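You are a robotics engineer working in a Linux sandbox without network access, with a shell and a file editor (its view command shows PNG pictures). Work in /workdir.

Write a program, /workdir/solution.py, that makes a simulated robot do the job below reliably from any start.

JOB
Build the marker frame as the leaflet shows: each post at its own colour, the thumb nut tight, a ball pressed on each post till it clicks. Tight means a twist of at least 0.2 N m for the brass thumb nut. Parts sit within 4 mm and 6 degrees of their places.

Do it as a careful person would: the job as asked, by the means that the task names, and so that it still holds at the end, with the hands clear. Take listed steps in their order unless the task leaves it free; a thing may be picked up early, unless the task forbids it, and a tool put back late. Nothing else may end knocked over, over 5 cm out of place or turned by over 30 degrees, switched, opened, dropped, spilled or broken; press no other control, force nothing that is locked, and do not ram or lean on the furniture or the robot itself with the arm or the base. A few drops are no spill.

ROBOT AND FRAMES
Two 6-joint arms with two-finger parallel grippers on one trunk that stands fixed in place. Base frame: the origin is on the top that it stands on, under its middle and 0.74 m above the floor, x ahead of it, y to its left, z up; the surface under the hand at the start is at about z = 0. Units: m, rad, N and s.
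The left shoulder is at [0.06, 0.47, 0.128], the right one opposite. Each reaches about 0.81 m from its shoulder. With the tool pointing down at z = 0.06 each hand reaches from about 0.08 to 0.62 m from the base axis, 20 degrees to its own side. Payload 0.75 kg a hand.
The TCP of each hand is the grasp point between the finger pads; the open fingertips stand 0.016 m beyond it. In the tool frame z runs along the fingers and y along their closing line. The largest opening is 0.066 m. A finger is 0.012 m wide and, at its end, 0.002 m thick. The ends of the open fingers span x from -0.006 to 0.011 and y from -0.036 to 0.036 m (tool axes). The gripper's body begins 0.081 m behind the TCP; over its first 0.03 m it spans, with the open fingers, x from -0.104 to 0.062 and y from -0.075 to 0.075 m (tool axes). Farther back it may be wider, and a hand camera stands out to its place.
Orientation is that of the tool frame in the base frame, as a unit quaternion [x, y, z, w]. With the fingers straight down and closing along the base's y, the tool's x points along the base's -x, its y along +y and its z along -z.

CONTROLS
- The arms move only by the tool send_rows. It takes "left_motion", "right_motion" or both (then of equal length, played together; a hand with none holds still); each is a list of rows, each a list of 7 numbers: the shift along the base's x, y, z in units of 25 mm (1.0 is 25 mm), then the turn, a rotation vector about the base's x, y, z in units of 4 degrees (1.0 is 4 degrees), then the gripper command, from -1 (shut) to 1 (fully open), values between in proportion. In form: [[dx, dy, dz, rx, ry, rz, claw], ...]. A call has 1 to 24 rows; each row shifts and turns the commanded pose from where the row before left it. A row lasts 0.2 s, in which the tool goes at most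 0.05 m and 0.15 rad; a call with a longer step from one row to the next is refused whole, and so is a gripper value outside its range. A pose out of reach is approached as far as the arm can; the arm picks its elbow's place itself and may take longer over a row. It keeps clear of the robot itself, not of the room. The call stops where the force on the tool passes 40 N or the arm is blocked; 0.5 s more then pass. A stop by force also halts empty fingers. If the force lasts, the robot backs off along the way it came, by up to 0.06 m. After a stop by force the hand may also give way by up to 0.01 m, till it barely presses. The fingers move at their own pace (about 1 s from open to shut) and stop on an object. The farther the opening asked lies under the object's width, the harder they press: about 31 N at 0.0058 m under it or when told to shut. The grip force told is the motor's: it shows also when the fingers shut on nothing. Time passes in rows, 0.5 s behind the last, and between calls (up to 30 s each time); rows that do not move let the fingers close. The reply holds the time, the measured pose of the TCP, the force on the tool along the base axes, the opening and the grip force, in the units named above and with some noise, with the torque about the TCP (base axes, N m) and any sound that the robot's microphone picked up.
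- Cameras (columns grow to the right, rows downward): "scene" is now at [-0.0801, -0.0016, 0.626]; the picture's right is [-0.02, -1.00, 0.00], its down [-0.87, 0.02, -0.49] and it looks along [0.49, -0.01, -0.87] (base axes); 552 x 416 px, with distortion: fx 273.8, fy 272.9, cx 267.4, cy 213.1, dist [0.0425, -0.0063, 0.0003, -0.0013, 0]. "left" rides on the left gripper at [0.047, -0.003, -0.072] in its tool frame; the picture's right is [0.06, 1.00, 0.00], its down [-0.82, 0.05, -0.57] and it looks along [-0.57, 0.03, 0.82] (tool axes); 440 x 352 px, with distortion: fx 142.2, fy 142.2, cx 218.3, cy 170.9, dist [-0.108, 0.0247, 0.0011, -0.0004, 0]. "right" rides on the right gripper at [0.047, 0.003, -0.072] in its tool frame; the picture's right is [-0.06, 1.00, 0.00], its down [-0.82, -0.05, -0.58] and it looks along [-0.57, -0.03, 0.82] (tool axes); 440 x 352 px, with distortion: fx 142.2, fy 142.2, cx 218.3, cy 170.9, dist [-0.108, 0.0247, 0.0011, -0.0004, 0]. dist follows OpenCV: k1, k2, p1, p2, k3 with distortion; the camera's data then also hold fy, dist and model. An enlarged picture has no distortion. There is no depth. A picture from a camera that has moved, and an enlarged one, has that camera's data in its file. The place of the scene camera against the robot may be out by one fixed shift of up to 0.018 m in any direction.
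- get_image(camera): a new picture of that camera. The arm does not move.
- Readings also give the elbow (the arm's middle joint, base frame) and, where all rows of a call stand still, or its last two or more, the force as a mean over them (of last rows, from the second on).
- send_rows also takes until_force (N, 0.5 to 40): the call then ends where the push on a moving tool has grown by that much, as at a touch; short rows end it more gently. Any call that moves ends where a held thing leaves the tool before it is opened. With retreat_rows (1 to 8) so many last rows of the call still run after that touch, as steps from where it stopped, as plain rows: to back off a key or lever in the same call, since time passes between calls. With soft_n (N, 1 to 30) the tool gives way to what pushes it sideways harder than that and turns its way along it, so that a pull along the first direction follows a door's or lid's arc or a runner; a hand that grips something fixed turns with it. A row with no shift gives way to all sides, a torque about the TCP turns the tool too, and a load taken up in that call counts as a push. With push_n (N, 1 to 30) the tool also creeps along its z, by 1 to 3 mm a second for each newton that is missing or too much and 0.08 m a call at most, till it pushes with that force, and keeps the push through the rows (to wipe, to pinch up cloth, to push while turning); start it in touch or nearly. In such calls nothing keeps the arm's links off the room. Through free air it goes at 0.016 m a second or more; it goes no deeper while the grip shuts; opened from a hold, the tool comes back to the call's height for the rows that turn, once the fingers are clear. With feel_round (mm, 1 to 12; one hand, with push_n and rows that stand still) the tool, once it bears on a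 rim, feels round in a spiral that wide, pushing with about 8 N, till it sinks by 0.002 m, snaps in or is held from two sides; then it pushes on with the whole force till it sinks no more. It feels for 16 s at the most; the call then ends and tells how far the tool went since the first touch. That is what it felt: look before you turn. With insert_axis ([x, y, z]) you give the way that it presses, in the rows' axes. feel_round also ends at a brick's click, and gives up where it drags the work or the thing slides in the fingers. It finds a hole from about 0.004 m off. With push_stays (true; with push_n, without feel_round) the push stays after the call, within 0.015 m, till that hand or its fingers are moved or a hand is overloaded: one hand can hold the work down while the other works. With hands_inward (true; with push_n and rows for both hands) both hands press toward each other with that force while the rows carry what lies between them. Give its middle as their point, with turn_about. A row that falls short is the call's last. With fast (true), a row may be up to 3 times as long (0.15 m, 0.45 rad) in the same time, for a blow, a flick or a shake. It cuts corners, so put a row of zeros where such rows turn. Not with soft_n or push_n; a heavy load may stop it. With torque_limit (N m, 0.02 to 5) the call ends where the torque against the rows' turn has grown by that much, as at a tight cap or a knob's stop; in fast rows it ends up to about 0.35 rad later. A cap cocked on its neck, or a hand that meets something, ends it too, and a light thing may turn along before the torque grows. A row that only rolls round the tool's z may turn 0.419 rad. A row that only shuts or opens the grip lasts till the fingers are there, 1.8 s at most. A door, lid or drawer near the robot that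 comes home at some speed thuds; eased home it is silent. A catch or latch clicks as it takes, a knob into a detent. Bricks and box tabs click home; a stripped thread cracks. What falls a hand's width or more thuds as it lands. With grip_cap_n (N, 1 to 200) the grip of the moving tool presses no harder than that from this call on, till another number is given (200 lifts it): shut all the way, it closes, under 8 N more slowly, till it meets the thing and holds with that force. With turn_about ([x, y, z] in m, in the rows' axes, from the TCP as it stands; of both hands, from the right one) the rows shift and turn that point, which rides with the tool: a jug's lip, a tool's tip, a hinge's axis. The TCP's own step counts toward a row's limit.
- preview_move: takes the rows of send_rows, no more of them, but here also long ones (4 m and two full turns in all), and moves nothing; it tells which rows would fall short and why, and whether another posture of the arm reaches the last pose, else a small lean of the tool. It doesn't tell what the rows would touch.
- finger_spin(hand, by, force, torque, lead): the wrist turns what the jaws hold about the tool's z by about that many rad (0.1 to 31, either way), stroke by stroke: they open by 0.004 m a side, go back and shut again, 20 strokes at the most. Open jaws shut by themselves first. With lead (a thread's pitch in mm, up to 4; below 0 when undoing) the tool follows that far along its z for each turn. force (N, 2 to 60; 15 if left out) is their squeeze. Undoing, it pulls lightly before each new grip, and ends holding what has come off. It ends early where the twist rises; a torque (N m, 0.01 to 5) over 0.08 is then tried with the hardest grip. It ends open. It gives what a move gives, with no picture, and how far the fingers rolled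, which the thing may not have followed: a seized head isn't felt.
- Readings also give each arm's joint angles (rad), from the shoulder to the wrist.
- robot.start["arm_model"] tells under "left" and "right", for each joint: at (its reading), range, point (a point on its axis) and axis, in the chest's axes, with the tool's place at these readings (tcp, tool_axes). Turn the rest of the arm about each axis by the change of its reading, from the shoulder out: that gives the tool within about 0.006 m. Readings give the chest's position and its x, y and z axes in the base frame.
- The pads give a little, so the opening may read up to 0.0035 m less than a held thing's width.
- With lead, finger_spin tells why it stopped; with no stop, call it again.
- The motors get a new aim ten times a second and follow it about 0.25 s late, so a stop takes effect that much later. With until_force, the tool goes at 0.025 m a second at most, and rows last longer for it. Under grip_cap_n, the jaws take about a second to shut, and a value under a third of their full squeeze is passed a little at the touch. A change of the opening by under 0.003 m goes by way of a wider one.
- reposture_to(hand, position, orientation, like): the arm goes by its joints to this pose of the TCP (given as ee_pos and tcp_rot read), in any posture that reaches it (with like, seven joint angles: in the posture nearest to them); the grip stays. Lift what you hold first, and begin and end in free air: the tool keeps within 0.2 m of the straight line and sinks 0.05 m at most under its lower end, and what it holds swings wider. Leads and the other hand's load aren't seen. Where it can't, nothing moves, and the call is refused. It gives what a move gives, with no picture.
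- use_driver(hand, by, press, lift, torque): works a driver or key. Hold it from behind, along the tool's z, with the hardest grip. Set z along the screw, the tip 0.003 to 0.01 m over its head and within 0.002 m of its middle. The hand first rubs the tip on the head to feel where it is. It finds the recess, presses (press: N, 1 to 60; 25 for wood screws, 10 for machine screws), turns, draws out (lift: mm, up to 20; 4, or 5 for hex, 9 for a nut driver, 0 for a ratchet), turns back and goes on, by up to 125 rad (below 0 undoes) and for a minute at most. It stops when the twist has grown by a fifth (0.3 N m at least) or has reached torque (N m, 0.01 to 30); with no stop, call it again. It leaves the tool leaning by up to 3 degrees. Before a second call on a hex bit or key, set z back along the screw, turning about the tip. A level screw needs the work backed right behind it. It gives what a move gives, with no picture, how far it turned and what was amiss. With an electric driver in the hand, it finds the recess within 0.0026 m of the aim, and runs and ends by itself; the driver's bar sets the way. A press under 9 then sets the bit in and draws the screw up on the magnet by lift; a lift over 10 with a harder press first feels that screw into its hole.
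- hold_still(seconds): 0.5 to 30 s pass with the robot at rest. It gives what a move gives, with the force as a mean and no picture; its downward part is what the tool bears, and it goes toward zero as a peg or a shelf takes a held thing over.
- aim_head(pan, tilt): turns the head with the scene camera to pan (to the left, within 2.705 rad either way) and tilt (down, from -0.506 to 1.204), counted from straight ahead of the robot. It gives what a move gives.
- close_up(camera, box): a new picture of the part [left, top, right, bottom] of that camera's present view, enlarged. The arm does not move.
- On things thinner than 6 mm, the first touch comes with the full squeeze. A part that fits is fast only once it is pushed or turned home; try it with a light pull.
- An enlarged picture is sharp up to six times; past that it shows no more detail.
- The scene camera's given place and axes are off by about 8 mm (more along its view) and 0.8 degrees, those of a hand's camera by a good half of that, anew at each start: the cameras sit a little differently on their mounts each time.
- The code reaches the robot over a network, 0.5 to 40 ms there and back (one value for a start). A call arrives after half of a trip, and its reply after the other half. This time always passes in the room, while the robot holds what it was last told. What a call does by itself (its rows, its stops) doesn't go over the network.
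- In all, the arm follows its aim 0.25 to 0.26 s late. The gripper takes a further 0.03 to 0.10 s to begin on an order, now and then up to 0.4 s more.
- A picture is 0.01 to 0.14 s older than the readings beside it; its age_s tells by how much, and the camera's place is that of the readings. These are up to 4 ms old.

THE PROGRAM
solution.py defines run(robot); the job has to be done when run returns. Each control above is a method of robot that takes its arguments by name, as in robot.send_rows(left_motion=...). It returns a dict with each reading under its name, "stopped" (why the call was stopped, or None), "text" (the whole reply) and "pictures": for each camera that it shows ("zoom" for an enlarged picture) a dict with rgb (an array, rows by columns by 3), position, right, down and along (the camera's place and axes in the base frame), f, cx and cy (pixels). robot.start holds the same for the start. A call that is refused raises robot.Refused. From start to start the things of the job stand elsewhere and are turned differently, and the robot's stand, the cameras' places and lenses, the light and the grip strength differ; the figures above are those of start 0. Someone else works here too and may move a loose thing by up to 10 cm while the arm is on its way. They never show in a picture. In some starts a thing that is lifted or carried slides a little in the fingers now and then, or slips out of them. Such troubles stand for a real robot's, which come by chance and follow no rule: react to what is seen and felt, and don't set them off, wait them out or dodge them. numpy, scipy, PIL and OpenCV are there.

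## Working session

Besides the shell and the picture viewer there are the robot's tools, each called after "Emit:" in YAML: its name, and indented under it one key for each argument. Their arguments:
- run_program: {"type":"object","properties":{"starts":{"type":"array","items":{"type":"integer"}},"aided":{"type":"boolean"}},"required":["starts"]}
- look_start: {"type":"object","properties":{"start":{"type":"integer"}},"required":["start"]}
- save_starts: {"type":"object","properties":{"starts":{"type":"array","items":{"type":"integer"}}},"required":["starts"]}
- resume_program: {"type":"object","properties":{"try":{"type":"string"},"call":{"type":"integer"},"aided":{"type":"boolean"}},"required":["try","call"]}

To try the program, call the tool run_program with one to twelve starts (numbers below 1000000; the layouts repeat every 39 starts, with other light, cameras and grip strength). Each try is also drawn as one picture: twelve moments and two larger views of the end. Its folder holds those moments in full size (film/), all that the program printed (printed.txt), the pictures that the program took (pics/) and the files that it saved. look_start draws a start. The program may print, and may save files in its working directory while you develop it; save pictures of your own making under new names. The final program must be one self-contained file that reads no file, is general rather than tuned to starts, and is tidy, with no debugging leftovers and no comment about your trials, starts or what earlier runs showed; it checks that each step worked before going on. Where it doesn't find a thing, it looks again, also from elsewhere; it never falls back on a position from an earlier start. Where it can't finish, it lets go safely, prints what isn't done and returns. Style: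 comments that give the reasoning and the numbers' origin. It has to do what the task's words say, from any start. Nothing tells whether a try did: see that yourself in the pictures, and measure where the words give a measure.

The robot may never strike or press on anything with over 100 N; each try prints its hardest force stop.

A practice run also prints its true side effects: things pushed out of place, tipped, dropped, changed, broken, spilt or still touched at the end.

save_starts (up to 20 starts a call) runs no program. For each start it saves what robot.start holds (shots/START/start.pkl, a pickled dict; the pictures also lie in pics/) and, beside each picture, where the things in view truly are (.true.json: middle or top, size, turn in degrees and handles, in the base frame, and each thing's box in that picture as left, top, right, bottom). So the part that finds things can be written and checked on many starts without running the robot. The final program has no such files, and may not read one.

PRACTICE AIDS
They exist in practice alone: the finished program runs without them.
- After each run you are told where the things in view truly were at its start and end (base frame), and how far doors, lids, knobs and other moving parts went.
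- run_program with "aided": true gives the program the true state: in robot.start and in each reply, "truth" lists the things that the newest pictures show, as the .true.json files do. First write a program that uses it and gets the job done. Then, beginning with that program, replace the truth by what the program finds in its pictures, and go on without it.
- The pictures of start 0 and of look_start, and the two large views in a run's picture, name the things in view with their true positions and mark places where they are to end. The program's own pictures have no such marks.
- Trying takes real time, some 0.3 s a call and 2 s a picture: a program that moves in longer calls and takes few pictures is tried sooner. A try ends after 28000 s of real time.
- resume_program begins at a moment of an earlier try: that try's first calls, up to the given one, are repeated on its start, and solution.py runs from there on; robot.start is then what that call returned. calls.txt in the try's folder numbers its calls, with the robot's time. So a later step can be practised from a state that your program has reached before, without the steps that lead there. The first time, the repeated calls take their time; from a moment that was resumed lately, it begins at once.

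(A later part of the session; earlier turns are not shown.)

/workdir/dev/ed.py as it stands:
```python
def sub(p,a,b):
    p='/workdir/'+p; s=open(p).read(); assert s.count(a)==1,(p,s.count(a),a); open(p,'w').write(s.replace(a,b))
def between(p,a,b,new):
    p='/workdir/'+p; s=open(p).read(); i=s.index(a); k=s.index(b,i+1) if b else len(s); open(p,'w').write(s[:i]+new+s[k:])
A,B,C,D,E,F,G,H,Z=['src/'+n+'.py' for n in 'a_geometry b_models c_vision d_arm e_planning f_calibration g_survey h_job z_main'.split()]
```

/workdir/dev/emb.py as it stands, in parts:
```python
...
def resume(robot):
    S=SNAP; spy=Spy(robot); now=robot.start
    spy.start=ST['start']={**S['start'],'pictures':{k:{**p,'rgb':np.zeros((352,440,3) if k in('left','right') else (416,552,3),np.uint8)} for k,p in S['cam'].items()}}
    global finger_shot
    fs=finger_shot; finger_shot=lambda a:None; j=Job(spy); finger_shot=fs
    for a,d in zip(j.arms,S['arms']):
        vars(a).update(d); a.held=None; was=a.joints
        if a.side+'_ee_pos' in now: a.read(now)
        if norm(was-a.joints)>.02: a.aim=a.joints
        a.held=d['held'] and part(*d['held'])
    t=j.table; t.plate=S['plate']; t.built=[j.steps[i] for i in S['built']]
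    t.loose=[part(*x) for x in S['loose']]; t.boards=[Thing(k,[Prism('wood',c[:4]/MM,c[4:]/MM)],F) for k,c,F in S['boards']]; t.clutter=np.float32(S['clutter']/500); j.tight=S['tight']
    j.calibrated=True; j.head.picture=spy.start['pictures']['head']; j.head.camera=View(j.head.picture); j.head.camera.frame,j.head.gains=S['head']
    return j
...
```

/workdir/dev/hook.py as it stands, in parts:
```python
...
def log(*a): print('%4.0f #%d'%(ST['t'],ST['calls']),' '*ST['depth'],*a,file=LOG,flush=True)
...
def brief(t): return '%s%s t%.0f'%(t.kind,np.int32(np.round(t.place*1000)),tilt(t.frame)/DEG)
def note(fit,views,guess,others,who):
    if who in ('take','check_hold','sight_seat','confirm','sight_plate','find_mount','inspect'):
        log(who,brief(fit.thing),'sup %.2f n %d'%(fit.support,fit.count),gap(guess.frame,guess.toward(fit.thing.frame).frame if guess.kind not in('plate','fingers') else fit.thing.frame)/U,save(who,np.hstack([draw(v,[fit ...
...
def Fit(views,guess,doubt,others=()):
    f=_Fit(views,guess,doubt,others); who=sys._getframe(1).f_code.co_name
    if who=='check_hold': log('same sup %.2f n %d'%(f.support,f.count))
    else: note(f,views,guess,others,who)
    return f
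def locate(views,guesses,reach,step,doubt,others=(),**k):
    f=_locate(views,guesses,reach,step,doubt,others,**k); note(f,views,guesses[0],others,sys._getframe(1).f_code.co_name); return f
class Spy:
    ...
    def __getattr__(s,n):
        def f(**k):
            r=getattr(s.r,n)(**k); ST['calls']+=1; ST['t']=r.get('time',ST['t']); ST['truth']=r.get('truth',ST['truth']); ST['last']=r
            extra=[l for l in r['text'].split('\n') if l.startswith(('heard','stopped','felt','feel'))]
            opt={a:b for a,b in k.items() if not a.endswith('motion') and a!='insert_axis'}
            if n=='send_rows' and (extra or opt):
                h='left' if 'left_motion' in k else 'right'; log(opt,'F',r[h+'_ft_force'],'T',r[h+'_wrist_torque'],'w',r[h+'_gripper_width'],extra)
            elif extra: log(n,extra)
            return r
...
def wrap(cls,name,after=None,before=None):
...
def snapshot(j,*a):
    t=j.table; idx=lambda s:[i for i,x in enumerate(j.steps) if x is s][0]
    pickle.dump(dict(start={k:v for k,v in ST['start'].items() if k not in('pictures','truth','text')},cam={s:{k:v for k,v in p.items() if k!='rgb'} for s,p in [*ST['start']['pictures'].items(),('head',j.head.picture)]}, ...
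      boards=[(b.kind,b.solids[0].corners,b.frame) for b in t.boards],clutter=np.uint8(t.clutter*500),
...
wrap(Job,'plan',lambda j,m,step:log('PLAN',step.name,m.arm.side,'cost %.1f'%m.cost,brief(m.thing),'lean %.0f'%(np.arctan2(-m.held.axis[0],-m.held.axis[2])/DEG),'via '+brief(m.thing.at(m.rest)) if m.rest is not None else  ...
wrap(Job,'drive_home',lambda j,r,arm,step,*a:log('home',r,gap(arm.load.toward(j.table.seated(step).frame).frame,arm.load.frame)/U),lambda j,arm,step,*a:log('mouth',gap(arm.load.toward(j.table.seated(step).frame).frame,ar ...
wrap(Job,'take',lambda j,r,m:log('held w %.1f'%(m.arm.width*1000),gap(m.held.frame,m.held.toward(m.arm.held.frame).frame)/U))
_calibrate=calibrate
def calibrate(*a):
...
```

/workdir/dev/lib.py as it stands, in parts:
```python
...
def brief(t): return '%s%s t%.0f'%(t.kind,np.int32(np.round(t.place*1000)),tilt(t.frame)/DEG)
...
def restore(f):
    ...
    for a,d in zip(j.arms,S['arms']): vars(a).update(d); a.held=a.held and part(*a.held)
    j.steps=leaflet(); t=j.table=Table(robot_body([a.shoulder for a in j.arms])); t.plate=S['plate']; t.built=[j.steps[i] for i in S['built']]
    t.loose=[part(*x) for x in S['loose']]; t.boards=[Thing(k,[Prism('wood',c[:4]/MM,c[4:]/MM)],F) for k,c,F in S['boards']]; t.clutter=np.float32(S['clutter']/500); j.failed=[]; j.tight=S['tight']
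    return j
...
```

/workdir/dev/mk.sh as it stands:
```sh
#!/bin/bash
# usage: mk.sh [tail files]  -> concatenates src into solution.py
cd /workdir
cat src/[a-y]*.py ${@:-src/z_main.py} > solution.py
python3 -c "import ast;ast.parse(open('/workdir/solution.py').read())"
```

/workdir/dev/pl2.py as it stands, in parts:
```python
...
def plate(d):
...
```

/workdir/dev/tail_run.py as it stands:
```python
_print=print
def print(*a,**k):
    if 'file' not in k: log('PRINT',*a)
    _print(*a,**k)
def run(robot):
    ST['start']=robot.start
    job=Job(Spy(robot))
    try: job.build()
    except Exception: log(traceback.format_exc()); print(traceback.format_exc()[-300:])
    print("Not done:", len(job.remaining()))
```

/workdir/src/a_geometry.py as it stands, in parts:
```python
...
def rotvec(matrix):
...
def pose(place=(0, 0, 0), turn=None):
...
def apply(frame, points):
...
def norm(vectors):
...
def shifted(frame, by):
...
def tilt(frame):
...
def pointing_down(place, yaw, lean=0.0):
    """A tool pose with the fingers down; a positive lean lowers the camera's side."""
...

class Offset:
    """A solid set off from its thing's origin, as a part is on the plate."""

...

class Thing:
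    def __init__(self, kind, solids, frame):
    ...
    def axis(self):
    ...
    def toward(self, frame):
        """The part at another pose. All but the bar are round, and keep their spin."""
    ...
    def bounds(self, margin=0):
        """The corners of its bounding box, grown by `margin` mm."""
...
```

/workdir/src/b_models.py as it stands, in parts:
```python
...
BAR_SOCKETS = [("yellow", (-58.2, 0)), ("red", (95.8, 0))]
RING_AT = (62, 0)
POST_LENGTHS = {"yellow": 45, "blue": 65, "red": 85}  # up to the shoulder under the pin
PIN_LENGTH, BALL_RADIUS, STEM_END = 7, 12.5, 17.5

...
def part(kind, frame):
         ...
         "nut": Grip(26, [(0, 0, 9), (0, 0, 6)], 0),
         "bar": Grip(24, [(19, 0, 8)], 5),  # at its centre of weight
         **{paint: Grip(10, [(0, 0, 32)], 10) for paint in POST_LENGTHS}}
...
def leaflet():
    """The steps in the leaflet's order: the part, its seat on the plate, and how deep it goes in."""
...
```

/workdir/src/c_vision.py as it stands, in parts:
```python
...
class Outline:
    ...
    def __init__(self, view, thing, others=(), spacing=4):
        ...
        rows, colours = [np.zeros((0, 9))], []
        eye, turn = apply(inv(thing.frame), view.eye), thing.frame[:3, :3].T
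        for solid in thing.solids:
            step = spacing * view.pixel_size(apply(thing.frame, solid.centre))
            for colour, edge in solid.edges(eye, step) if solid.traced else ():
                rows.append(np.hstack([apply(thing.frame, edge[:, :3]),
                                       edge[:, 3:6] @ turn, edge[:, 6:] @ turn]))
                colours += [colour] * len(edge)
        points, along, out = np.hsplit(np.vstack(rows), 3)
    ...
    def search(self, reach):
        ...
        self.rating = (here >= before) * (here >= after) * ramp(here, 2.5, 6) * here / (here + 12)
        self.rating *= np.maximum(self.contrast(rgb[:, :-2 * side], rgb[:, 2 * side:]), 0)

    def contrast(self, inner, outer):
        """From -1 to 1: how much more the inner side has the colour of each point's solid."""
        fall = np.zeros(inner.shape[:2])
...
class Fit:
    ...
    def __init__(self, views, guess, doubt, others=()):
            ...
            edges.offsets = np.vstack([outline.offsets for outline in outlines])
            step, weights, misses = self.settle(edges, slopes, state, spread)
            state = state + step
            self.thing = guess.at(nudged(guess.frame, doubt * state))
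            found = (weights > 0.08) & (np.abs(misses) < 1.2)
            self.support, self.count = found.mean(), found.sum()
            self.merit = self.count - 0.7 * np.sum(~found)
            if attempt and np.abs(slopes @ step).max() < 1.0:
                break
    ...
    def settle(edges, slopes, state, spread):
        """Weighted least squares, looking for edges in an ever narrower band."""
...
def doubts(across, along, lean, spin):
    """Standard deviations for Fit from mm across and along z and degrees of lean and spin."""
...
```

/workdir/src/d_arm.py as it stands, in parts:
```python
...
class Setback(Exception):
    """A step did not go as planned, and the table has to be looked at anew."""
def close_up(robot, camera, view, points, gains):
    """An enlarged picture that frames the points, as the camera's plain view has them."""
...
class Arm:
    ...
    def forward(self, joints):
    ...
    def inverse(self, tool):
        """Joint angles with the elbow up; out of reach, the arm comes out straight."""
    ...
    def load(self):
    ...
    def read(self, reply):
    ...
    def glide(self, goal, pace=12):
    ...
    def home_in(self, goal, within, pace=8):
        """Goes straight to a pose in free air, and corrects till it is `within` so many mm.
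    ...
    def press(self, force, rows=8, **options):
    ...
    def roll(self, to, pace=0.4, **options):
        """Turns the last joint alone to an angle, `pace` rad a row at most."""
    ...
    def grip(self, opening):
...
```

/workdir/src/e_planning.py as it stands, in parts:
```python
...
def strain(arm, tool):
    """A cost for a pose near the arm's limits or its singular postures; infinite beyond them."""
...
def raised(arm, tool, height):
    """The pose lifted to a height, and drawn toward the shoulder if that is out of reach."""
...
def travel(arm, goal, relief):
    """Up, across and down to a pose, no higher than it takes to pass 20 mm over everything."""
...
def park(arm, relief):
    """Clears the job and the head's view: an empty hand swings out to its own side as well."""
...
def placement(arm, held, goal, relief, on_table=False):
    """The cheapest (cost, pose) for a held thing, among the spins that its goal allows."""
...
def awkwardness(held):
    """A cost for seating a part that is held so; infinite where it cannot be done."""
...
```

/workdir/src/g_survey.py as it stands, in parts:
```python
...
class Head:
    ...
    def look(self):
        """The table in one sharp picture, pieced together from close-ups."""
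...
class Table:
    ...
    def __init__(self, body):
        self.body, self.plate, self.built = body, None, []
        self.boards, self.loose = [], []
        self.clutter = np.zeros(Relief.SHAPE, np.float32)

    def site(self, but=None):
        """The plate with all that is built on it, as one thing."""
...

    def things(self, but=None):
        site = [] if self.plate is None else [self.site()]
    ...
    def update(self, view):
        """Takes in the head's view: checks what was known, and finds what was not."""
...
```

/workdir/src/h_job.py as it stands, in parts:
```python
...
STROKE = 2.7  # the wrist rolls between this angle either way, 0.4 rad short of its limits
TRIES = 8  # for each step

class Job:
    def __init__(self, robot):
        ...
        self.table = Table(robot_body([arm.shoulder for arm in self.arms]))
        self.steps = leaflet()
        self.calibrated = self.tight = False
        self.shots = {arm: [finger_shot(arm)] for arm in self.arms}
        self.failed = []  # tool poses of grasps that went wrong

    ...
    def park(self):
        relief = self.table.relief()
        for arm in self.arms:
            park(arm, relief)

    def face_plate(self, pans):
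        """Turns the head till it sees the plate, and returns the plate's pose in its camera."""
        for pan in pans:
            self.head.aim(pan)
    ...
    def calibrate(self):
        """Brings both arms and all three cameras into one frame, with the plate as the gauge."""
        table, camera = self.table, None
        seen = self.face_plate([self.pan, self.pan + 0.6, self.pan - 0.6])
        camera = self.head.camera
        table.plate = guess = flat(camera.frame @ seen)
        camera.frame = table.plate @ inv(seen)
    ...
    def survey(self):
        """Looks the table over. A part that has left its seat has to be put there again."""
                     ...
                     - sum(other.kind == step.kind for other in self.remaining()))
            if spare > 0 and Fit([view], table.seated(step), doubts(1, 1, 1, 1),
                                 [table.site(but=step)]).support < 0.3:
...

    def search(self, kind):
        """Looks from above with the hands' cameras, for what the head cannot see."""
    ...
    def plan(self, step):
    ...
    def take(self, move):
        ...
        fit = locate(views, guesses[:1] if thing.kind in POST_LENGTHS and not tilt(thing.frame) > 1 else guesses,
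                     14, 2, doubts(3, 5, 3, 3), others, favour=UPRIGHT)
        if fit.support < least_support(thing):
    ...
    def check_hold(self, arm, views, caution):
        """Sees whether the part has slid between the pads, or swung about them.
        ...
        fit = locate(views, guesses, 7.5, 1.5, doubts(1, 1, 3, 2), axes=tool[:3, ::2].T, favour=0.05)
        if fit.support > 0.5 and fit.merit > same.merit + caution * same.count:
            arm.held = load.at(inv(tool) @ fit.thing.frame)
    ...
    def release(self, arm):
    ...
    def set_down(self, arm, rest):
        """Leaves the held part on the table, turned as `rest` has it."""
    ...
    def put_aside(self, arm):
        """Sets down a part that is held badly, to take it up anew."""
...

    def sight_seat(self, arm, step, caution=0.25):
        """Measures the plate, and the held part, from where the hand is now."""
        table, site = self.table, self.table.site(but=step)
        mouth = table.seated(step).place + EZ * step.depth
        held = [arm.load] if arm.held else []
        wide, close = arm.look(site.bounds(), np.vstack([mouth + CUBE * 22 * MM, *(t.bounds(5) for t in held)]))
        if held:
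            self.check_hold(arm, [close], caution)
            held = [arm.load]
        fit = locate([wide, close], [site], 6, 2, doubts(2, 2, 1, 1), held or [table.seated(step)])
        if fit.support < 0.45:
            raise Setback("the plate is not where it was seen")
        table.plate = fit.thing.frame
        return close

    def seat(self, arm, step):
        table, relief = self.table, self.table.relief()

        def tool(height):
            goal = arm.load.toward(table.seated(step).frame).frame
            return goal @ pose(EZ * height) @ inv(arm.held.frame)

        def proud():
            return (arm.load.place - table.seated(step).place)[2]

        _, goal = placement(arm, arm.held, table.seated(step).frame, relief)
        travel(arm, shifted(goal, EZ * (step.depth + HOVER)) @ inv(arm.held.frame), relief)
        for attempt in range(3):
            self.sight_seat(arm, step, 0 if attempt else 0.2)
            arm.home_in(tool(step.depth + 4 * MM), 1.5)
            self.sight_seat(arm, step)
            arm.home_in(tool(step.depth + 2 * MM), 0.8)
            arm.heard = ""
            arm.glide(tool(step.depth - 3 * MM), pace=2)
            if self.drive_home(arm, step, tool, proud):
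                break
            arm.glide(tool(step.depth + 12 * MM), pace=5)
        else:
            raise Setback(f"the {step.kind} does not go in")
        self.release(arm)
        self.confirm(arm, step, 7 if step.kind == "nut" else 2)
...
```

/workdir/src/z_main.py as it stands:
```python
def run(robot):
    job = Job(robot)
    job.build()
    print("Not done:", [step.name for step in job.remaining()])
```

View /workdir/view/a.png

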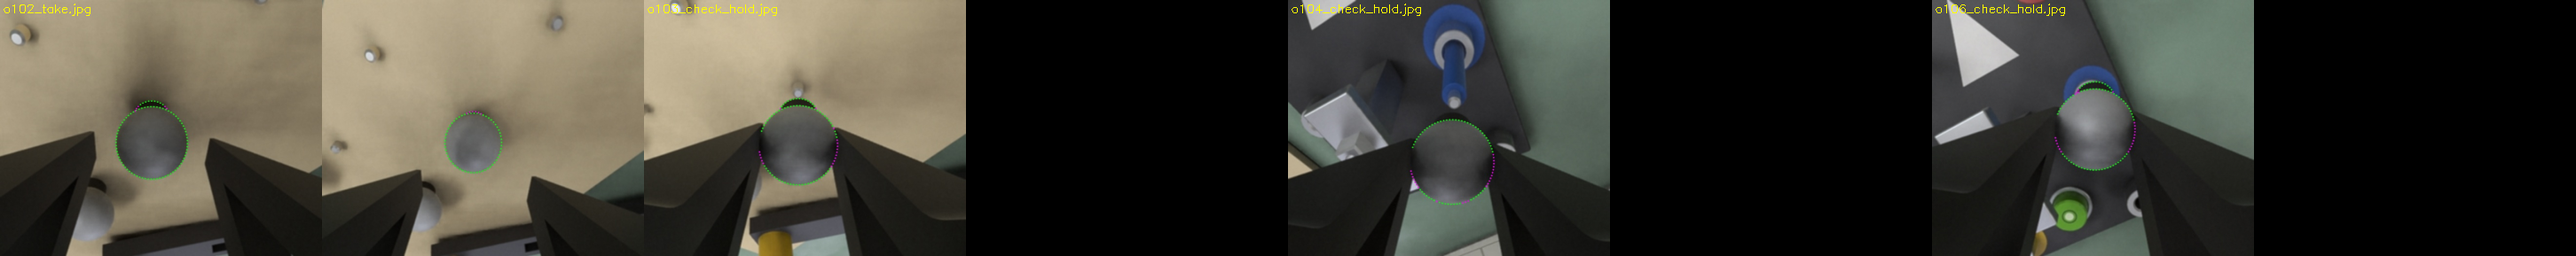

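```bash
cd /workdir/dev && cp -r ../src ../src_014 && python3 - <<'E'
from ed import *
# --- geometry: solids placed by a full pose
between(A,'class Offset:','class Thing:','''def carried(frame, edge):
    """An edge's points and its two directions, taken out of a frame."""
    return (edge.reshape(-1, 3, 3) @ frame[:3, :3].T).reshape(-1, 9) + np.r_[frame[:3, 3], [0] * 6]


class Placed:
    """A solid with a pose of its own in its thing's frame, as a part has on the plate."""

    def __init__(self, solid, frame):
        self.solid, self.frame, self.back = solid, frame, inv(frame)
        self.colour, self.traced = solid.colour, solid.traced
        self.centre, self.corners = apply(frame, solid.centre), apply(frame, solid.corners)

    def hit(self, eye, rays):
        return self.solid.hit(apply(self.back, eye), rays @ self.frame[:3, :3])

    def edges(self, eye, step):
        for colour, edge in self.solid.edges(apply(self.back, eye), step):
            yield colour, carried(self.frame, edge)


''')
# --- vision
sub(C,'''        eye, turn = apply(inv(thing.frame), view.eye), thing.frame[:3, :3].T
''','''        eye = apply(inv(thing.frame), view.eye)
''')
sub(C,'''                rows.append(np.hstack([apply(thing.frame, edge[:, :3]),
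                                       edge[:, 3:6] @ turn, edge[:, 6:] @ turn]))
''','''                rows.append(carried(thing.frame, edge))
''')
sub(C,'''        self.rating *= np.maximum(self.contrast(rgb[:, :-2 * side], rgb[:, 2 * side:]), 0)
''','''        self.rating *= np.maximum(self.contrast(rgb[:, :-2 * side], rgb[:, 2 * side:]), 0)
        # Black before something dark shows no edge, which says nothing either way.
        self.telling = (self.colours != "black") | (rgb[:, [reach, reach + 2 * side]].max((1, 2)) > 60)
''')
sub(C,'''            step, weights, misses = self.settle(edges, slopes, state, spread)
''','''            # A wide search finds far edges, but can be lured off the right ones nearby.
            step, weights, misses = max(
                (self.settle(edges, slopes, state, spread / part) for part in (1, 2, 4, 8)
                 if spread / part >= 2), key=lambda result: result[1].sum() - 0.2 * norm(result[0]) ** 2)
''')
sub(C,'''            self.support, self.count = found.mean(), found.sum()
            self.merit = self.count - 0.7 * np.sum(~found)
''','''            self.count = found.sum()
            missed = np.sum(~found & np.hstack([outline.telling for outline in outlines]))
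            self.support, self.merit = self.count / max(self.count + missed, 8), self.count - 0.7 * missed
''')
# --- table
between(G,'    def site(self, but=None):','    def things(self','''    def seat(self, step):
        """A part's pose on the plate. The bar has some play, and takes along all that is on it."""
        return pose(turn=rot(EZ * self.skew * (step.seat[2] >= HEAD_TOP * MM))) @ pose(step.seat)

    def site(self, but=None):
        """The plate with all that is built on it, as one thing."""
        added = [Placed(solid, self.seat(step))
                 for step in self.built if step is not but for solid in SOLIDS[step.kind]]
        return Thing("plate", SOLIDS["plate"] + added, self.plate)

    def seated(self, step, proud=0.0):
        return part(step.kind, self.plate @ self.seat(step) @ pose(EZ * proud))

''')
sub(G,'''        self.body, self.plate, self.built = body, None, []
''','''        self.body, self.plate, self.built, self.skew = body, None, [], 0.0
''')
sub(B,'''         "bar": Grip(24, [(19, 0, 8)], 5),  # at its centre of weight''','''         "bar": Grip(24, [(x, 0, 8) for x in (19, 44, -6, 66, -28)], 5),  # it balances at 19''')
sub(B,'''RING_AT = (62, 0)
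''','''RING_AT = (62, 0)
THREAD = 6  # the nut slides down the stud's tip to this height over the bar; the pitch is 1 mm
''')
# --- job
sub(H,'''        if fit.support > 0.5 and fit.merit > same.merit + caution * same.count:''',
'''        if fit.support > 0.5 and fit.merit > same.merit + caution * same.count:''')
sub(H,"14, 2, doubts(3, 5, 3, 3), others, favour=UPRIGHT)","14, 2, doubts(2, 3, 3, 3), others, favour=UPRIGHT)")
between(H,'    def sight_seat(self',None,'''    def sight_seat(self, arm, step, caution=0.25):
        """Measures the plate, and the held part, from where the hand is now."""
        table, site = self.table, self.table.site(but=step)
        mouth = table.seated(step, step.depth).place
        thing = arm.load if arm.held else table.seated(step)
        views = arm.look(site.bounds(), np.vstack([mouth + CUBE * 22 * MM, thing.bounds(8)]))
        if arm.held:
            self.check_hold(arm, views[1:], caution)
            thing = arm.load
        fit = locate(views, [site], 8, 2, doubts(2, 2, 1, 1), [thing])
        if fit.support < 0.45:
            raise Setback("the plate is not where it was seen")
        table.plate = fit.thing.frame
        if self.bar in table.built and step is not self.bar:
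            self.measure_skew(views, [thing])
            table.plate = Fit(views, table.site(but=step), doubts(1, 1, 0.5, 0.5), [thing]).thing.frame
        return views

    def measure_skew(self, views, others):
        table = self.table
        fit = Fit(views, table.seated(self.bar), doubts(0.4, 0.4, 0.2, 2),
                  [table.site(but=self.bar), *others])
        if fit.support > 0.4:
            table.skew = rotvec(inv(table.plate) @ fit.thing.frame)[2]

    def seat(self, arm, step):
        """Puts the held part in its place and lets go of it."""
        table, relief = self.table, self.table.relief()
        _, goal = placement(arm, arm.held, table.seated(step).frame, relief)
        goal = goal @ inv(arm.held.frame)
        # The first look is from above all that is built, in case the plate has been moved.
        height = max(step.depth, table.site().top - step.seat[2]) + HOVER
        travel(arm, raised(arm, goal, goal[2, 3] + height), relief)
        arm.heard = ""
        try:
            if not any(self.insert(arm, step, attempt) for attempt in range(3)):
                raise Setback(f"the {step.kind} does not go in")
        except Setback:
            if arm.held and self.proud(arm, step) > step.depth - 2 * MM:
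                raise
            # Lost over its seat, or partly in it and not to be torn out: see how it sits.
        self.release(arm)
        self.confirm(arm, step, THREAD + 2 if step is self.nut else 2)
        table.built.append(step)

    def proud(self, arm, step):
        return (arm.load.place - self.table.seated(step).place)[2]

    def over_seat(self, arm, step, height):
        """The tool's pose with the held part at a height over its seat."""
        return arm.load.toward(self.table.seated(step, height).frame).frame @ inv(arm.held.frame)

    def insert(self, arm, step, attempt):
        """One attempt at lining the held part up and driving it home; if in vain, backs out."""
        if step is self.nut:
            arm.roll(-STROKE)
        self.sight_seat(arm, step, 0.05 if attempt else 0.2)
        arm.home_in(self.over_seat(arm, step, step.depth + 6 * MM), 1.5)
        self.sight_seat(arm, step)
        arm.home_in(self.over_seat(arm, step, step.depth + 2 * MM), 0.8)
        arm.glide(self.over_seat(arm, step, step.depth - 3 * MM), pace=2)
        if self.start_thread(arm, step) if step is self.nut else self.press_home(arm, step):
            return True
        arm.glide(self.over_seat(arm, step, step.depth + 12 * MM), pace=5)
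        return False

    def press_home(self, arm, step):
        """Posts, bar and level slide in under 8 N, and a ball mostly clicks by then."""
        arm.press(8, rows=10)
        if self.proud(arm, step) > min(step.depth / 2, 4 * MM) and "snap" not in arm.heard:
            arm.press(9, feel_round=4)
        for force in (14, 20):
            if step.kind == "ball" and "snap" not in arm.heard and self.proud(arm, step) < 4 * MM:
                arm.press(force)
        sunk = self.proud(arm, step) < 2 * MM
        arm.press(1, rows=10)  # lets the arm's springs relax, or it would drop on opening
        return "snap" in arm.heard if step.kind == "ball" else sunk

    def start_thread(self, arm, step):
        arm.glide(self.over_seat(arm, step, (THREAD - 2) * MM), pace=2)
        arm.roll(STROKE, torque_limit=SNUG)
        return self.proud(arm, step) < (THREAD + 2) * MM

    def confirm(self, arm, step, slack):
        """Checks that a part is in its seat, at most `slack` mm proud; returns by how much it is."""
        table = self.table
        views = self.sight_seat(arm, step)
        if step is self.bar:
            self.measure_skew(views, [])
        seated = table.seated(step)
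        fit = locate(views[1:], [seated], step.depth / MM, 1, doubts(1, 1.5, 1.5, 1),
                     [table.site(but=step)], axes=[EZ])
        off = fit.thing.place - seated.place
        if (fit.support < 0.4 or norm(off[:2]) > 3 * MM or off[2] > slack * MM
                or tilt(fit.thing.frame) > 6 * DEG
                or step is self.bar and abs(table.skew) > 2 * DEG  # 3.3 mm at its far socket
                or step.kind == "ball" and "snap" not in arm.heard):
            table.take_back(step)
            table.loose.append(fit.thing)
            raise Setback(f"the {step.kind} does not sit right")
        return off[2]

    def tighten(self):
        """Runs the nut down stroke by stroke with the wrist, then twists it home."""
        arm = min(self.arms, key=lambda arm: strain(arm, self.pinch(arm, 0, 0)))
        arm.jaws = GRIPS["nut"].width * MM + JAW_ROOM
        travel(arm, self.pinch(arm, 0, 35 * MM), self.table.relief())
        for _ in range(12):  # the thread is 6 turns long, and a stroke 0.86 of one
            if (self.stroke(arm, -STROKE, STROKE, SNUG)
                    and any(self.stroke(arm, 0, 0.79, torque) for torque in TIGHT)):
                break
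        else:
            raise Setback("the nut does not come tight")
        if self.confirm(arm, self.nut, THREAD + 2) > 2 * MM:
            raise Setback("the nut binds before it is down")
        self.tight = True

    def pinch(self, arm, roll, proud):
        """The tool's pose around the nut, with the last joint at an angle."""
        nut = self.table.seated(self.nut, proud).frame
        joints = arm.inverse(nut @ pointing_down(EZ * (10 * MM + PAD), 0))
        return arm.forward(np.r_[joints[:5], roll + arm.offsets[5]])

    def stroke(self, arm, start, end, torque):
        """Turns the nut between two angles of the wrist; tells whether it bore that torque.

        The wrist winds back above the nut, since a fingertip would drag the bar round.
        """
        arm.roll(start)
        proud = np.clip(self.confirm(arm, self.nut, THREAD + 2), 0, THREAD * MM)
        # A long stroke needs the nut on the wrist's axis, a hard one in the middle of the pads.
        arm.home_in(self.pinch(arm, start, proud) @ pose(-EX * PAD * (torque > SNUG)), 1)
        arm.grip(0)
        if arm.width < 20 * MM:
            raise Setback("the fingers miss the nut")
        arm.glide(shifted(arm.tool, -EZ * MM))  # the arm creeps on the way that it last went
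        stopped = arm.roll(end, torque_limit=torque)
        self.release(arm)
        return "torque" in str(stopped)

    # The course of the job.

    def remaining(self):
        return [step for step in self.steps if step not in self.table.built]

    def undone(self):
        return [step.name for step in self.remaining()] + ["tightening the nut"] * (not self.tight)

    def advance(self, setbacks):
        """Does the next thing that there is to do, after so many setbacks at it."""
        table = self.table
        for thing in table.loose[:]:  # a nut on the thread cannot be picked up again
            if thing.kind == "nut" and norm(thing.place - table.seated(self.nut, 3 * MM).place) < 5 * MM:
                table.loose.remove(thing)
                table.built.append(self.nut)
        if self.nut in table.built and not self.tight:
            return self.tighten()
        step = self.remaining()[0]
        arm = next((arm for arm in self.arms if arm.held), None)
        if arm and (setbacks % 2 == 0 or arm.held.kind != step.kind):
            return self.put_aside(arm)
        if not arm:
            if setbacks % 3 == 2:  # the head may be mistaken, so the hands look for themselves
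                table.loose = [thing for thing in table.loose if thing.kind != step.kind]
            move = self.plan(step)
            self.take(move)
            if move.rest is not None:
                return self.set_down(move.arm, move.rest)
            arm = move.arm
        cost, _ = placement(arm, arm.held, table.seated(step).frame, table.relief())
        if cost + awkwardness(arm.held) == np.inf:
            return self.put_aside(arm)
        return self.seat(arm, step)

    def build(self):
        setbacks = collections.Counter()
        for _ in range(120):  # a smooth run takes about 20 rounds
            stage = self.calibrated, len(self.table.built), self.tight
            try:
                self.park()
                if not self.calibrated:
                    self.calibrate()
                self.survey()
                if not self.undone():
                    return
                self.advance(setbacks[stage])
            except self.troubles as why:
                print(f"Setback: {why}")
                setbacks[stage] += 1
                if setbacks[stage] >= TRIES:
                    return

    def wind_up(self):
        """Sets down what a hand still holds, clears the hands and reports."""
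        for _ in range(3):
            try:
                for arm in self.arms:
                    if arm.held:
                        self.put_aside(arm)
                self.park()
                break
            except self.troubles as why:
                print(f"Setback: {why}")
        print("Not done: " + "; ".join(self.undone()) if self.undone() else "The marker frame is built.")


''')
sub(H,'''        for arm in self.arms:
            park(arm, relief)

    def face''','''        for arm in self.arms:
            if not arm.held and arm.jaws < arm.width - 2 * MM:  # shut on what it did not mean to take
                self.release(arm)
            park(arm, relief)

    def face''')
sub(H,'''        self.steps = leaflet()
''','''        self.steps = leaflet()
        self.bar, self.nut = (step for step in self.steps if step.kind in ("bar", "nut"))
        self.troubles = Setback, robot.Refused
''')
sub(H,'''TRIES = 8''','''# N m. The nut runs down under 0.05. Tight is 0.2, and the torque reading is good to 0.03;
# the second figure is for a grip so weak that it skids before the first.
SNUG, TIGHT = 0.12, (0.3, 0.24)
TRIES = 8''')
sub(H,'''        table, camera = self.table, None
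        seen = self.face_plate([self.pan, self.pan + 0.6, self.pan - 0.6])
        camera = self.head.camera
''','''        seen = self.face_plate([self.pan, self.pan + 0.6, self.pan - 0.6])
        table, camera = self.table, self.head.camera
''')
between(H,'            if spare > 0 and Fit','    def search','''            if spare > 0:
                fit = Fit([view], table.seated(step), doubts(1, 1, 1, 1), [table.site(but=step)])
                if fit.support < 0.2 and -np.inf < fit.merit < -10 and step is not self.nut:
                    table.take_back(step)

''')
sub(G,'''    def things(self, but=None):''','''    def take_back(self, step):
        self.built = [other for other in self.built if other is not step]
        self.skew *= step.kind != "bar"

    def things(self, but=None):''')
open('/workdir/'+Z,'w').write('''def run(robot):
    job = Job(robot)
    try:
        job.build()
    finally:
        job.wind_up()
''')
# --- hook
K='dev/hook.py'
sub(K,"def note(fit,views,guess,others,who):\n    if who in ('take','check_hold','sight_seat','confirm','sight_plate','find_mount','inspect'):",
'''def plain(x):
    if isinstance(x,(list,tuple)): return [plain(y) for y in x]
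    if isinstance(x,(View,Thing,Cylinder,Sphere,Prism,Placed)): return {'__':type(x).__name__,**{k:(cv2.imencode('.png',np.uint8(np.clip(v+.5,0,255)))[1] if k=='rgb' else plain(v)) for k,v in vars(x).items()}}
    return x
def note(fit,views,guess,others,who,args=None):
    if who in ('take','check_hold','confirm','inspect') and args: pickle.dump(plain(args),open('o%03d_%s.pkl'%(ST['n']+1,who),'wb'))
    if who in ('take','check_hold','sight_seat','confirm','sight_plate','find_mount','inspect','measure_skew'):''')
sub(K,"    else: note(f,views,guess,others,who)","    elif who not in('sight_seat','sight_plate'): note(f,views,guess,others,who)")
sub(K,"sys._getframe(1).f_code.co_name); return f","sys._getframe(1).f_code.co_name,[views,guesses,reach,step,doubt,others,list(k.items())]); return f")
between(K,"wrap(Job,'drive_home'","wrap(Job,'take'","""for _n in('press_home','start_thread'): wrap(Job,_n,lambda j,r,arm,step,*a:log('home',r,gap(arm.load.toward(j.table.seated(step).frame).frame,arm.load.frame)/U),lambda j,arm,step,*a:log('mouth',gap(arm.load.toward(j.table.seated(step).frame).frame,arm.load.frame)/U,arm.upthrust))
wrap(Job,'measure_skew',lambda j,r,*a:log('skew %.1f'%(j.table.skew/DEG)))
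""")
sub(K,"tight=j.tight,","tight=j.tight,skew=t.skew,")
sub(K,"log('held w %.1f'%(m.arm.width*1000)","log('held w %.1f'%(m.arm.width*1000),ST.get('grip')")
sub(K,"ST['last']=r\n","ST['last']=r if 'left_ee_pos' in r else ST.get('last'); ST['grip']=max(r.get('left_grasp_force',0),r.get('right_grasp_force',0)) or ST.get('grip')\n")
sub('dev/emb.py',"j.tight=S['tight']","j.tight=S['tight']; t.skew=S.get('skew',0)")
open('/workdir/dev/tail_run.py','w').write('''def run(robot):
    ST['start']=robot.start
    job=resume(robot) if 'SNAP' in globals() else Job(Spy(robot))
    try:
        try: job.build()
        finally: job.wind_up()
    except Exception: log(traceback.format_exc()); print(traceback.format_exc()[-300:])
''')
open('/workdir/dev/lib.py','a').write('''def unplain(x):
    if isinstance(x,list): return [unplain(y) for y in x]
    if isinstance(x,dict) and '__' in x:
        o=object.__new__(globals()[x['__']]); vars(o).update({k:(np.float32(cv2.imdecode(v,1)) if k=='rgb' else unplain(v)) for k,v in x.items() if k!='__'}); return o
    return x
def dump(f):
    *a,k=unplain(pickle.load(open(glob.glob(f+'*.pkl')[0],'rb'))); return a,dict(k)
''')
sub('dev/lib.py',"j.failed=[]; j.tight=S['tight']","j.failed=[]; j.tight=S['tight']; t.skew=S.get('skew',0); j.bar,j.nut=j.steps[9:11]")
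E
cat > p5.py <<'E'
from lib import *
j=restore(sys.argv[1]); t0=time.time()
print([brief(x) for x in j.table.loose])
m=j.plan(j.remaining()[0]); print(m.arm.side,m.cost,inv(m.held.frame)[:3,3]*1000,'lean',np.arctan2(-m.held.axis[0],-m.held.axis[2])/DEG,m.rest is not None and brief(m.thing.at(m.rest)),time.time()-t0)
E
python3 p5.py ../runs/014_start9/s0738.pkl; python3 p5.py ../runs/014_start9/s0674.pkl
```

```text
['red[265 398   4] t0', 'nut[ 182 -262    0] t1', 'yellow[175 406   4] t0', 'ball[ 229 -133   28] t0', 'ball[ 294 -109   28] t1', 'bar[ 45 -39  -1] t0']
left 9.750896747247868 [70.57  0.01 19.32] lean -11.70850340133209 False 0.4015786647796631
['bar[ 378 -104    7] t8', 'red[265 398   4] t0', 'nut[ 182 -262    0] t1', 'yellow[175 406   4] t0', 'ball[ 229 -133   28] t0', 'ball[ 294 -109   28] t1']
right 12.126824739913825 [22.68  0.13 19.34] lean -7.140245845574202 bar[ 93 -16   0] t0 2.127992630004883
```

```bash
cd /workdir/dev && python3 - <<'E'
from ed import *
sub(H,'''        self.confirm(arm, step, THREAD + 2 if step is self.nut else 2)
        table.built.append(step)
''','''        if step.kind == "ball" and "snap" not in arm.heard:
            table.loose.append(table.seated(step))
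            raise Setback("the ball has not clicked")
        table.built.append(step)
        if step.kind != "ball":
            self.confirm(arm, step)
''')
sub(H,'''    def confirm(self, arm, step, slack):
        """Checks that a part is in its seat, at most `slack` mm proud; returns by how much it is."""
        table = self.table
''','''    def confirm(self, arm, step):
        """Checks that a part is in its seat, or the nut on its thread; returns how proud it is."""
        table, slack = self.table, 2 + THREAD * (step is self.nut)
''')
sub(H,'''2 * DEG  # 3.3 mm at its far socket
                or step.kind == "ball" and "snap" not in arm.heard):''','''2 * DEG):  # 3.3 mm at its far socket''')
s=open('/workdir/'+H).read().replace("self.confirm(arm, self.nut, THREAD + 2)","self.confirm(arm, self.nut)"); open('/workdir/'+H,'w').write(s)
E
cd .. && cat > dev/t7.py <<'E'
def run(robot):
    j=resume(robot); arm=j.arms[0]; t=j.table; t.loose=[x for x in t.loose if x.kind!='nut']+[t.seated(j.nut,.006)]
    try:
        j.release(arm); j.build(); j.wind_up()
    except Exception: print(traceback.format_exc()[-600:])
E
dev/mk.sh dev/hook.py dev/_snap.py dev/t7.py
```

```text
(no output)
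```

Emit:
resume_program:
  try: "014_start2"
  call: 832

```text
start 2: the program ran to its end; ended at 1398 s after 440 calls; force stops 0; side effects: none; picture: runs/020_start2/film.png
truly, at the start (base frame, m): marker plate middle [0.286, 0.047, 0.055], turned -95.0 degrees; bubble level middle [0.363, 0.238, 0.009], turned -103.0 degrees; cross bar middle [0.419, -0.196, 0.015], turned -72.0 degrees; medium blue post middle [0.19, 0.303, 0.04], turned -80.0 degrees; short yellow post middle [0.182, 0.347, 0.03], turned -80.0 degrees; long red post middle [0.286, 0.275, 0.05], turned -80.0 degrees; medium blue post middle [0.278, 0.319, 0.04], turned -80.0 degrees; short yellow post middle [0.198, 0.259, 0.03], turned -80.0 degrees; long red post middle [0.27, 0.363, 0.05], turned -80.0 degrees; brass thumb nut middle [0.195, -0.327, 0.013], turned 175.0 degrees; marker ball middle [0.105, 0.026, 0.015], turned 20.0 degrees; marker ball middle [0.065, -0.156, 0.015], turned 115.0 degrees; marker ball middle [0.099, -0.27, 0.015], turned -152.0 degrees; marker ball middle [0.27, -0.132, 0.025], turned -93.0 degrees; marker ball middle [0.267, -0.182, 0.025], turned -93.0 degrees; marker ball middle [0.264, -0.232, 0.025], turned -93.0 degrees
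truly, at the end (base frame, m): marker plate middle [0.286, 0.048, 0.055], turned -95.0 degrees; bubble level middle [0.28, -0.014, 0.023], turned -169.0 degrees; cross bar middle [0.284, 0.03, 0.099], turned -95.0 degrees; medium blue post middle [0.244, 0.127, 0.05], turned -55.0 degrees; short yellow post middle [0.29, 0.106, 0.122], turned 17.0 degrees; long red post middle [0.34, 0.119, 0.06], turned -81.0 degrees; medium blue post middle [0.333, 0.044, 0.05], turned -20.0 degrees; short yellow post middle [0.231, -0.022, 0.04], turned -82.0 degrees; long red post middle [0.278, -0.046, 0.142], turned 173.0 degrees; brass thumb nut middle [0.286, 0.048, 0.103], turned -110.0 degrees; marker ball middle [0.34, 0.119, 0.114], turned 46.0 degrees; marker ball middle [0.278, -0.046, 0.196], turned 127.0 degrees; marker ball middle [0.29, 0.106, 0.156], turned -53.0 degrees; marker ball middle [0.333, 0.044, 0.094], turned -114.0 degrees; marker ball middle [0.231, -0.022, 0.074], turned -68.0 degrees; marker ball middle [0.244, 0.127, 0.094], turned -23.0 degrees
Setback: the fingers miss the nut
Setback: the yellow lies otherwise than it seemed from afar
The marker frame is built.
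```

```bash
cd /workdir && grep -E "confirm|torque_limit|PRINT|skew [-0-9]|mouth|home|take " runs/020_start2/log.txt | cut -c1-150 | awk '/ skew/{printf "(%s) ",$4; next} {print}' 
```

```text
(0.2)  904 #24  confirm nut[288  46 102] t1 sup 0.81 n 104 [-0.   0.2  6.1  0.5  0.5 -0. ] o004
 914 #33  {'torque_limit': 0.12} F [4.4, -7.8, 8.2] T [0.19, 0.09, -0.01] w 0.0252 []
(0.2)  922 #39  confirm nut[289  46 101] t1 sup 0.87 n 111 [-0.   0.2  5.   0.5  0.6 -0. ] o007
 930 #46  {'torque_limit': 0.12} F [2.1, -3.1, 9.7] T [0.28, 0.02, 0.01] w 0.0244 []
(0.2)  938 #52  confirm nut[288  46 100] t1 sup 0.83 n 106 [ 0.   0.2  4.3  0.4  0.8 -0. ] o010
 945 #57  {'torque_limit': 0.12} F [3.7, -6.2, 4.9] T [0.23, 0.01, 0.01] w 0.0244 []
(0.2)  953 #63  confirm nut[289  46  99] t1 sup 0.84 n 109 [ 0.1  0.1  3.4 -0.   0.5 -0. ] o013
 960 #67  {'torque_limit': 0.12} F [3.9, -8.6, 7.8] T [0.23, 0.03, -0.01] w 0.0244 []
(0.2)  967 #73  confirm nut[289  46  98] t1 sup 0.80 n 103 [ 0.   0.2  2.6  0.5  0.7 -0. ] o016
 974 #77  {'torque_limit': 0.12} F [4.3, -7.1, 9.5] T [0.19, 0.01, 0.0] w 0.0244 []
(0.2)  982 #83  confirm nut[289  46  97] t1 sup 0.80 n 103 [-0.   0.1  1.7  0.3  0.7 -0. ] o019
 992 #91  {'torque_limit': 0.12} F [3.6, -5.9, 5.8] T [0.14, 0.03, 0.01] w 0.0244 []
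(0.2) 1000 #97  confirm nut[289  46  96] t0 sup 0.84 n 108 [ 0.2  0.2  0.7  0.4 -0.2  0. ] o022
1007 #102  {'torque_limit': 0.12} F [5.3, -10.5, 5.1] T [0.17, -0.05, 0.01] w 0.0244 []
(0.2) 1015 #108  confirm nut[289  46  96] t0 sup 0.85 n 109 [ 0.2  0.   0.2  0.   0.2 -0. ] o025
1021 #114  {'torque_limit': 0.12} F [0.3, -4.5, 2.2] T [0.25, 0.18, -0.04] w 0.0233 ['stopped in row 5 (left hand): the torque grew by the amount aske
(0.3) 1026 #120  confirm nut[289  45  95] t0 sup 0.93 n 112 [ 0.3 -0.  -0.9 -0.2  0.2  0. ] o028
(0.2) 1052 #144  confirm nut[289  46  96] t0 sup 0.83 n 104 [ 0.   0.2  0.1  0.3  0.5 -0. ] o032
1060 #152  {'torque_limit': 0.12} F [2.6, -5.1, -0.6] T [0.03, 0.32, -0.13] w 0.0233 ['stopped in row 3 (left hand): the torque grew by the amount ask
(0.3) 1066 #158  confirm nut[289  48  95] t1 sup 0.92 n 112 [ 0.5  0.2 -0.8  0.3 -0.6 -0. ] o035
1072 #165  {'torque_limit': 0.3} F [-2.2, 1.7, 2.1] T [0.08, -0.12, 0.21] w 0.0252 []
(0.3) 1077 #171  confirm nut[289  48  95] t1 sup 0.88 n 106 [ 0.4  0.3 -0.5  0.1 -0.8 -0. ] o038
1081 #176  {'torque_limit': 0.24} F [-1.2, 2.4, 0.0] T [-0.16, 0.0, -0.04] w 0.0252 ['stopped in row 2 (left hand): the torque grew by the amount aske
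(0.3) 1085 #181  confirm nut[289  47  95] t0 sup 0.87 n 106 [ 0.2  0.3 -0.6  0.1  0.4  0. ] o041
1107 #201  take red[276 367   2] t1 sup 0.87 n 55 [ 0.8  3.4 -2.3 -0.1 -0.2 -0. ] o043
1110 #204  take red[276 367   3] t2 sup 0.82 n 121 [ 0.3  0.   1.8  0.6 -0.5  0. ] o044
(0.3) (0.3) 1134 #228  mouth [ 1.3 -0.6 17.2 -0.4 -0.1 -0. ] 5.3
1146 #231  home False [  5.8 -11.    7.8  -4.   -1.7  -0. ]
(0.3) (0.3) 1155 #243  mouth [-0.2 -1.4 18.6 -0.6 -0.  -0. ] 5.1
1178 #246  home True [ 2.3 -2.8  0.6 -1.2 -0.1 -0. ]
(0.4) 1182 #251  confirm red[280 -49  96] t3 sup 0.89 n 42 [ 0.1 -0.6  0.4  2.3  2.3  0. ] o060
1208 #272  take yellow[185 353   1] t1 sup 0.90 n 46 [ 2.7 10.4 -3.1  0.8 -0.8 -0. ] o062
1237 #294  take yellow[180 348   2] t2 sup 0.88 n 45 [-4.3 -4.7  1.2 -2.   2.5  0. ] o064
1240 #297  take yellow[180 348   3] t4 sup 0.86 n 112 [-0.1  0.1  1.4 -0.4  1.5 -0. ] o065
(0.5) (0.6) 1263 #319  mouth [-0.1 -1.1 15.6 -0.2 -0.2 -0. ] 4.5
1268 #321  home True [ 1.1 -2.9 -1.7 -0.8 -0.6 -0. ]
(0.6) 1273 #326  confirm yellow[294 105  95] t1 sup 0.92 n 66 [ 0.2 -0.5 -1.2  0.5  0.4  0. ] o075
1296 #346  take ball[  69 -157   16] t0 sup 0.95 n 54 [ 0.9 -0.2 -1.   0.   0.   0. ] o077
1301 #352  take ball[  69 -157   17] t0 sup 0.87 n 123 [-0.1 -0.3  0.5  0.1 -0.1 -0. ] o078
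(0.4) (0.3) 1318 #370  mouth [-0.6 -0.3  1.8 -0.2  0.  -0. ] 2.3
1323 #372  home True [-0.3 -1.1 -1.   0.7 -0.4  0. ]
1352 #394  take ball[ 103 -272   17] t1 sup 0.94 n 62 [ 1.3 -1.  -0.1 -0.4 -0.9 -0. ] o087
1355 #397  take ball[ 103 -272   17] t1 sup 0.89 n 139 [ 0.1  0.1  0.   0.  -0.4  0. ] o088
(0.4) (0.5) 1380 #421  mouth [-0.3  0.4  3.1  0.2 -0.2  0. ] 2.1
1385 #423  home True [ 0.5  1.2 -0.2  1.3 -0.7  0. ]
```

```bash
cd /workdir && awk '$1>=1115 && $1<=1180' runs/020_start2/log.txt | grep -v -E "same|skew" | cut -c1-150; awk '$1>=1026 && $1<=1034' runs/020_start2/log.txt | cut -c1-150; cd runs/020_start2;  python3 ../../dev/mont.py ../../view/a.png 3 0.7 o028*.jpg o049*.jpg o055*.jpg
```

```text
1115 #209  check_hold red[273 367  27] t0 sup 0.92 n 93 [-1.5 -1.7  0.4 -1.7  1.3  0. ] o045
1115 #209  held w 8.9 24.3 [ 2.3 -0.1 -0.6  0.2  2.  -0. ]
1126 #217  check_hold red[282 -49 147] t0 sup 0.86 n 79 [ 0.4 -0.3 -1.7  0.2 -0.2  0. ] o046
1126 #217  sight_seat plate[288  48  -1] t0 sup 0.83 n 321 [-0.8  0.1 -0.5  0.1 -0.  -0. ] o047
1128 #221  check_hold red[283 -53 119] t4 sup 0.84 n 75 [ 2.7 -4.7 -1.3 -3.4 -2.2  0. ] o049
1128 #221  sight_seat plate[288  47   0] t0 sup 0.85 n 347 [-0.  -0.2  0.3  0.   0.  -0.1] o050
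1134 #228  mouth [ 1.3 -0.6 17.2 -0.4 -0.1 -0. ] 5.3
1136 #229  {'push_n': 8} F [4.4, -9.8, 10.5] T [0.28, 0.14, -0.02] w 0.0089 []
1144 #230  {'push_n': 9, 'feel_round': 4} F [4.7, -10.4, 4.1] T [0.18, 0.16, 0.01] w 0.0089 ['stopped in row 8 (left hand): it sank and bears again, o
1146 #231  {'push_n': 1} F [2.5, -5.6, 1.5] T [0.02, 0.05, -0.02] w 0.0089 []
1146 #231  home False [  5.8 -11.    7.8  -4.   -1.7  -0. ]
1148 #235  check_hold red[275 -37 129] t24 sup 0.83 n 73 [-4.2  8.5  8.  20.2  9.9  0.1] o052
1148 #235  sight_seat plate[288  48   0] t0 sup 0.85 n 374 [ 0.   0.5 -0.2 -0.  -0.1  0.1] o053
1152 #240  check_hold red[280 -47 118] t2 sup 0.93 n 74 [-0.6  1.2  0.   2.   1.   0. ] o055
1152 #240  sight_seat plate[288  47   0] t0 sup 0.91 n 331 [ 0.1 -0.8  0.6  0.1  0.   0.2] o056
1155 #243  mouth [-0.2 -1.4 18.6 -0.6 -0.  -0. ] 5.1
1157 #244  {'push_n': 8} F [2.4, -6.2, 4.8] T [0.05, 0.07, 0.02] w 0.0089 []
1176 #245  {'push_n': 9, 'feel_round': 4} F [1.5, -10.5, 8.3] T [-0.01, 0.1, -0.01] w 0.0089 []
1178 #246  {'push_n': 1} F [0.3, -7.7, 2.5] T [-0.42, -0.08, -0.02] w 0.0089 []
1178 #246  home True [ 2.3 -2.8  0.6 -1.2 -0.1 -0. ]
1026 #120  sight_seat plate[289  46   0] t0 sup 0.79 n 576 [-0.3  0.1  0.2  0.4  0.1 -0. ] o026
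1026 #120  measure_skew bar[288  45  84] t0 sup 0.66 n 69 [-0.2 -0.2  0.1  0.  -0.   0.1] o027
1026 #120  skew 0.3
1026 #120  confirm nut[289  45  95] t0 sup 0.93 n 112 [ 0.3 -0.  -0.9 -0.2  0.2  0. ] o028
```

View /workdir/view/a.png

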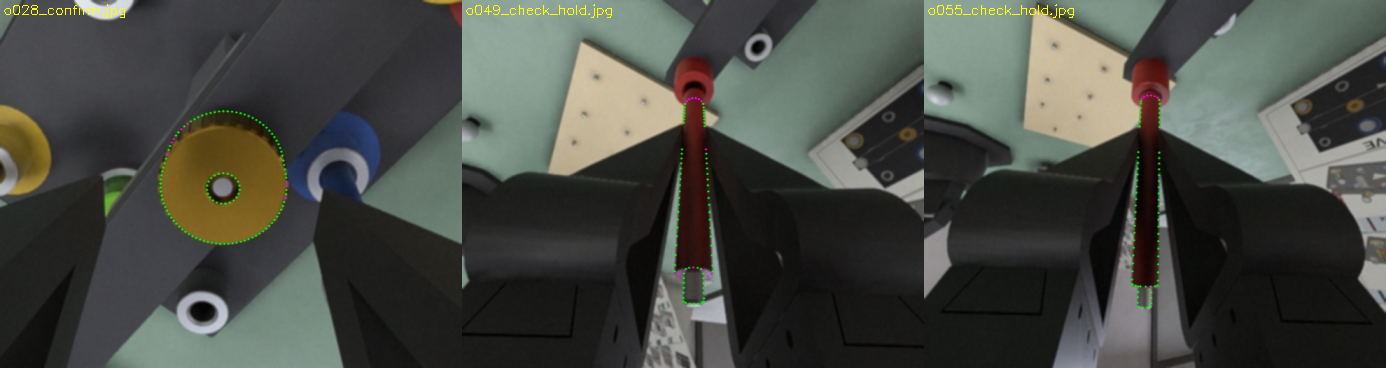

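```bash
cd /workdir && awk '$2>=1014 && $2<=1040' runs/020_start2/calls.txt | tr '\n' ';'; grep -n PRINT runs/020_start2/log.txt; ls runs/020_start2/film
```

```text
938 1014.7 s hold_still;939 1014.7 s close_up;940 1014.7 s close_up;941 1016.2 s send_rows;942 1017.0 s send_rows;943 1017.7 s send_rows;944 1018.6 s send_rows;945 1019.3 s send_rows;946 1020.8 s send_rows;947 1022.1 s send_rows;948 1023.6 s send_rows;949 1025.1 s send_rows;950 1026.1 s hold_still;951 1026.1 s close_up;952 1026.1 s close_up;953 1027.7 s send_rows;954 1029.0 s send_rows;955 1034.4 s send_rows;956 1037.7 s send_rows;957 1038.7 s send_rows;958 1038.7 s close_up;959 1038.7 s close_up;960 1038.7 s close_up;961 1038.8 s close_up;962 1038.8 s close_up;963 1038.8 s close_up;964 1038.8 s close_up;965 1038.9 s close_up;966 1038.9 s close_up;967 1038.9 s close_up;968 1038.9 s close_up;969 1039.0 s close_up;00_876s.png
01_923s.png
02_974s.png
03_974s.png
04_1026s.png
05_1080s.png
06_1143s.png
07_1205s.png
08_1270s.png
09_1270s.png
10_1341s.png
11_1398s.png
```

```bash
cd /workdir && cat > solution.py <<'E'
import numpy as np, cv2
def run(robot):
    def show(r,tag):
        print(tag,r['time'],r['left_ee_pos'],r['left_joint angles'],r['left_gripper_width'],r['left_ft_force'],r['left_wrist_torque'],r['stopped'])
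    def pic(n):
        cv2.imwrite(f'p{n}.png',robot.close_up(camera='left',box=[150,110,290,222])['pictures']['zoom']['rgb'][:,:,::-1])
    r=robot.start; show(r,'s'); pic(0)
    r=robot.send_rows(left_motion=[[0,0,0,0,0,0,-1]]); show(r,1); pic(1)
E
```

```text
(no output)
```

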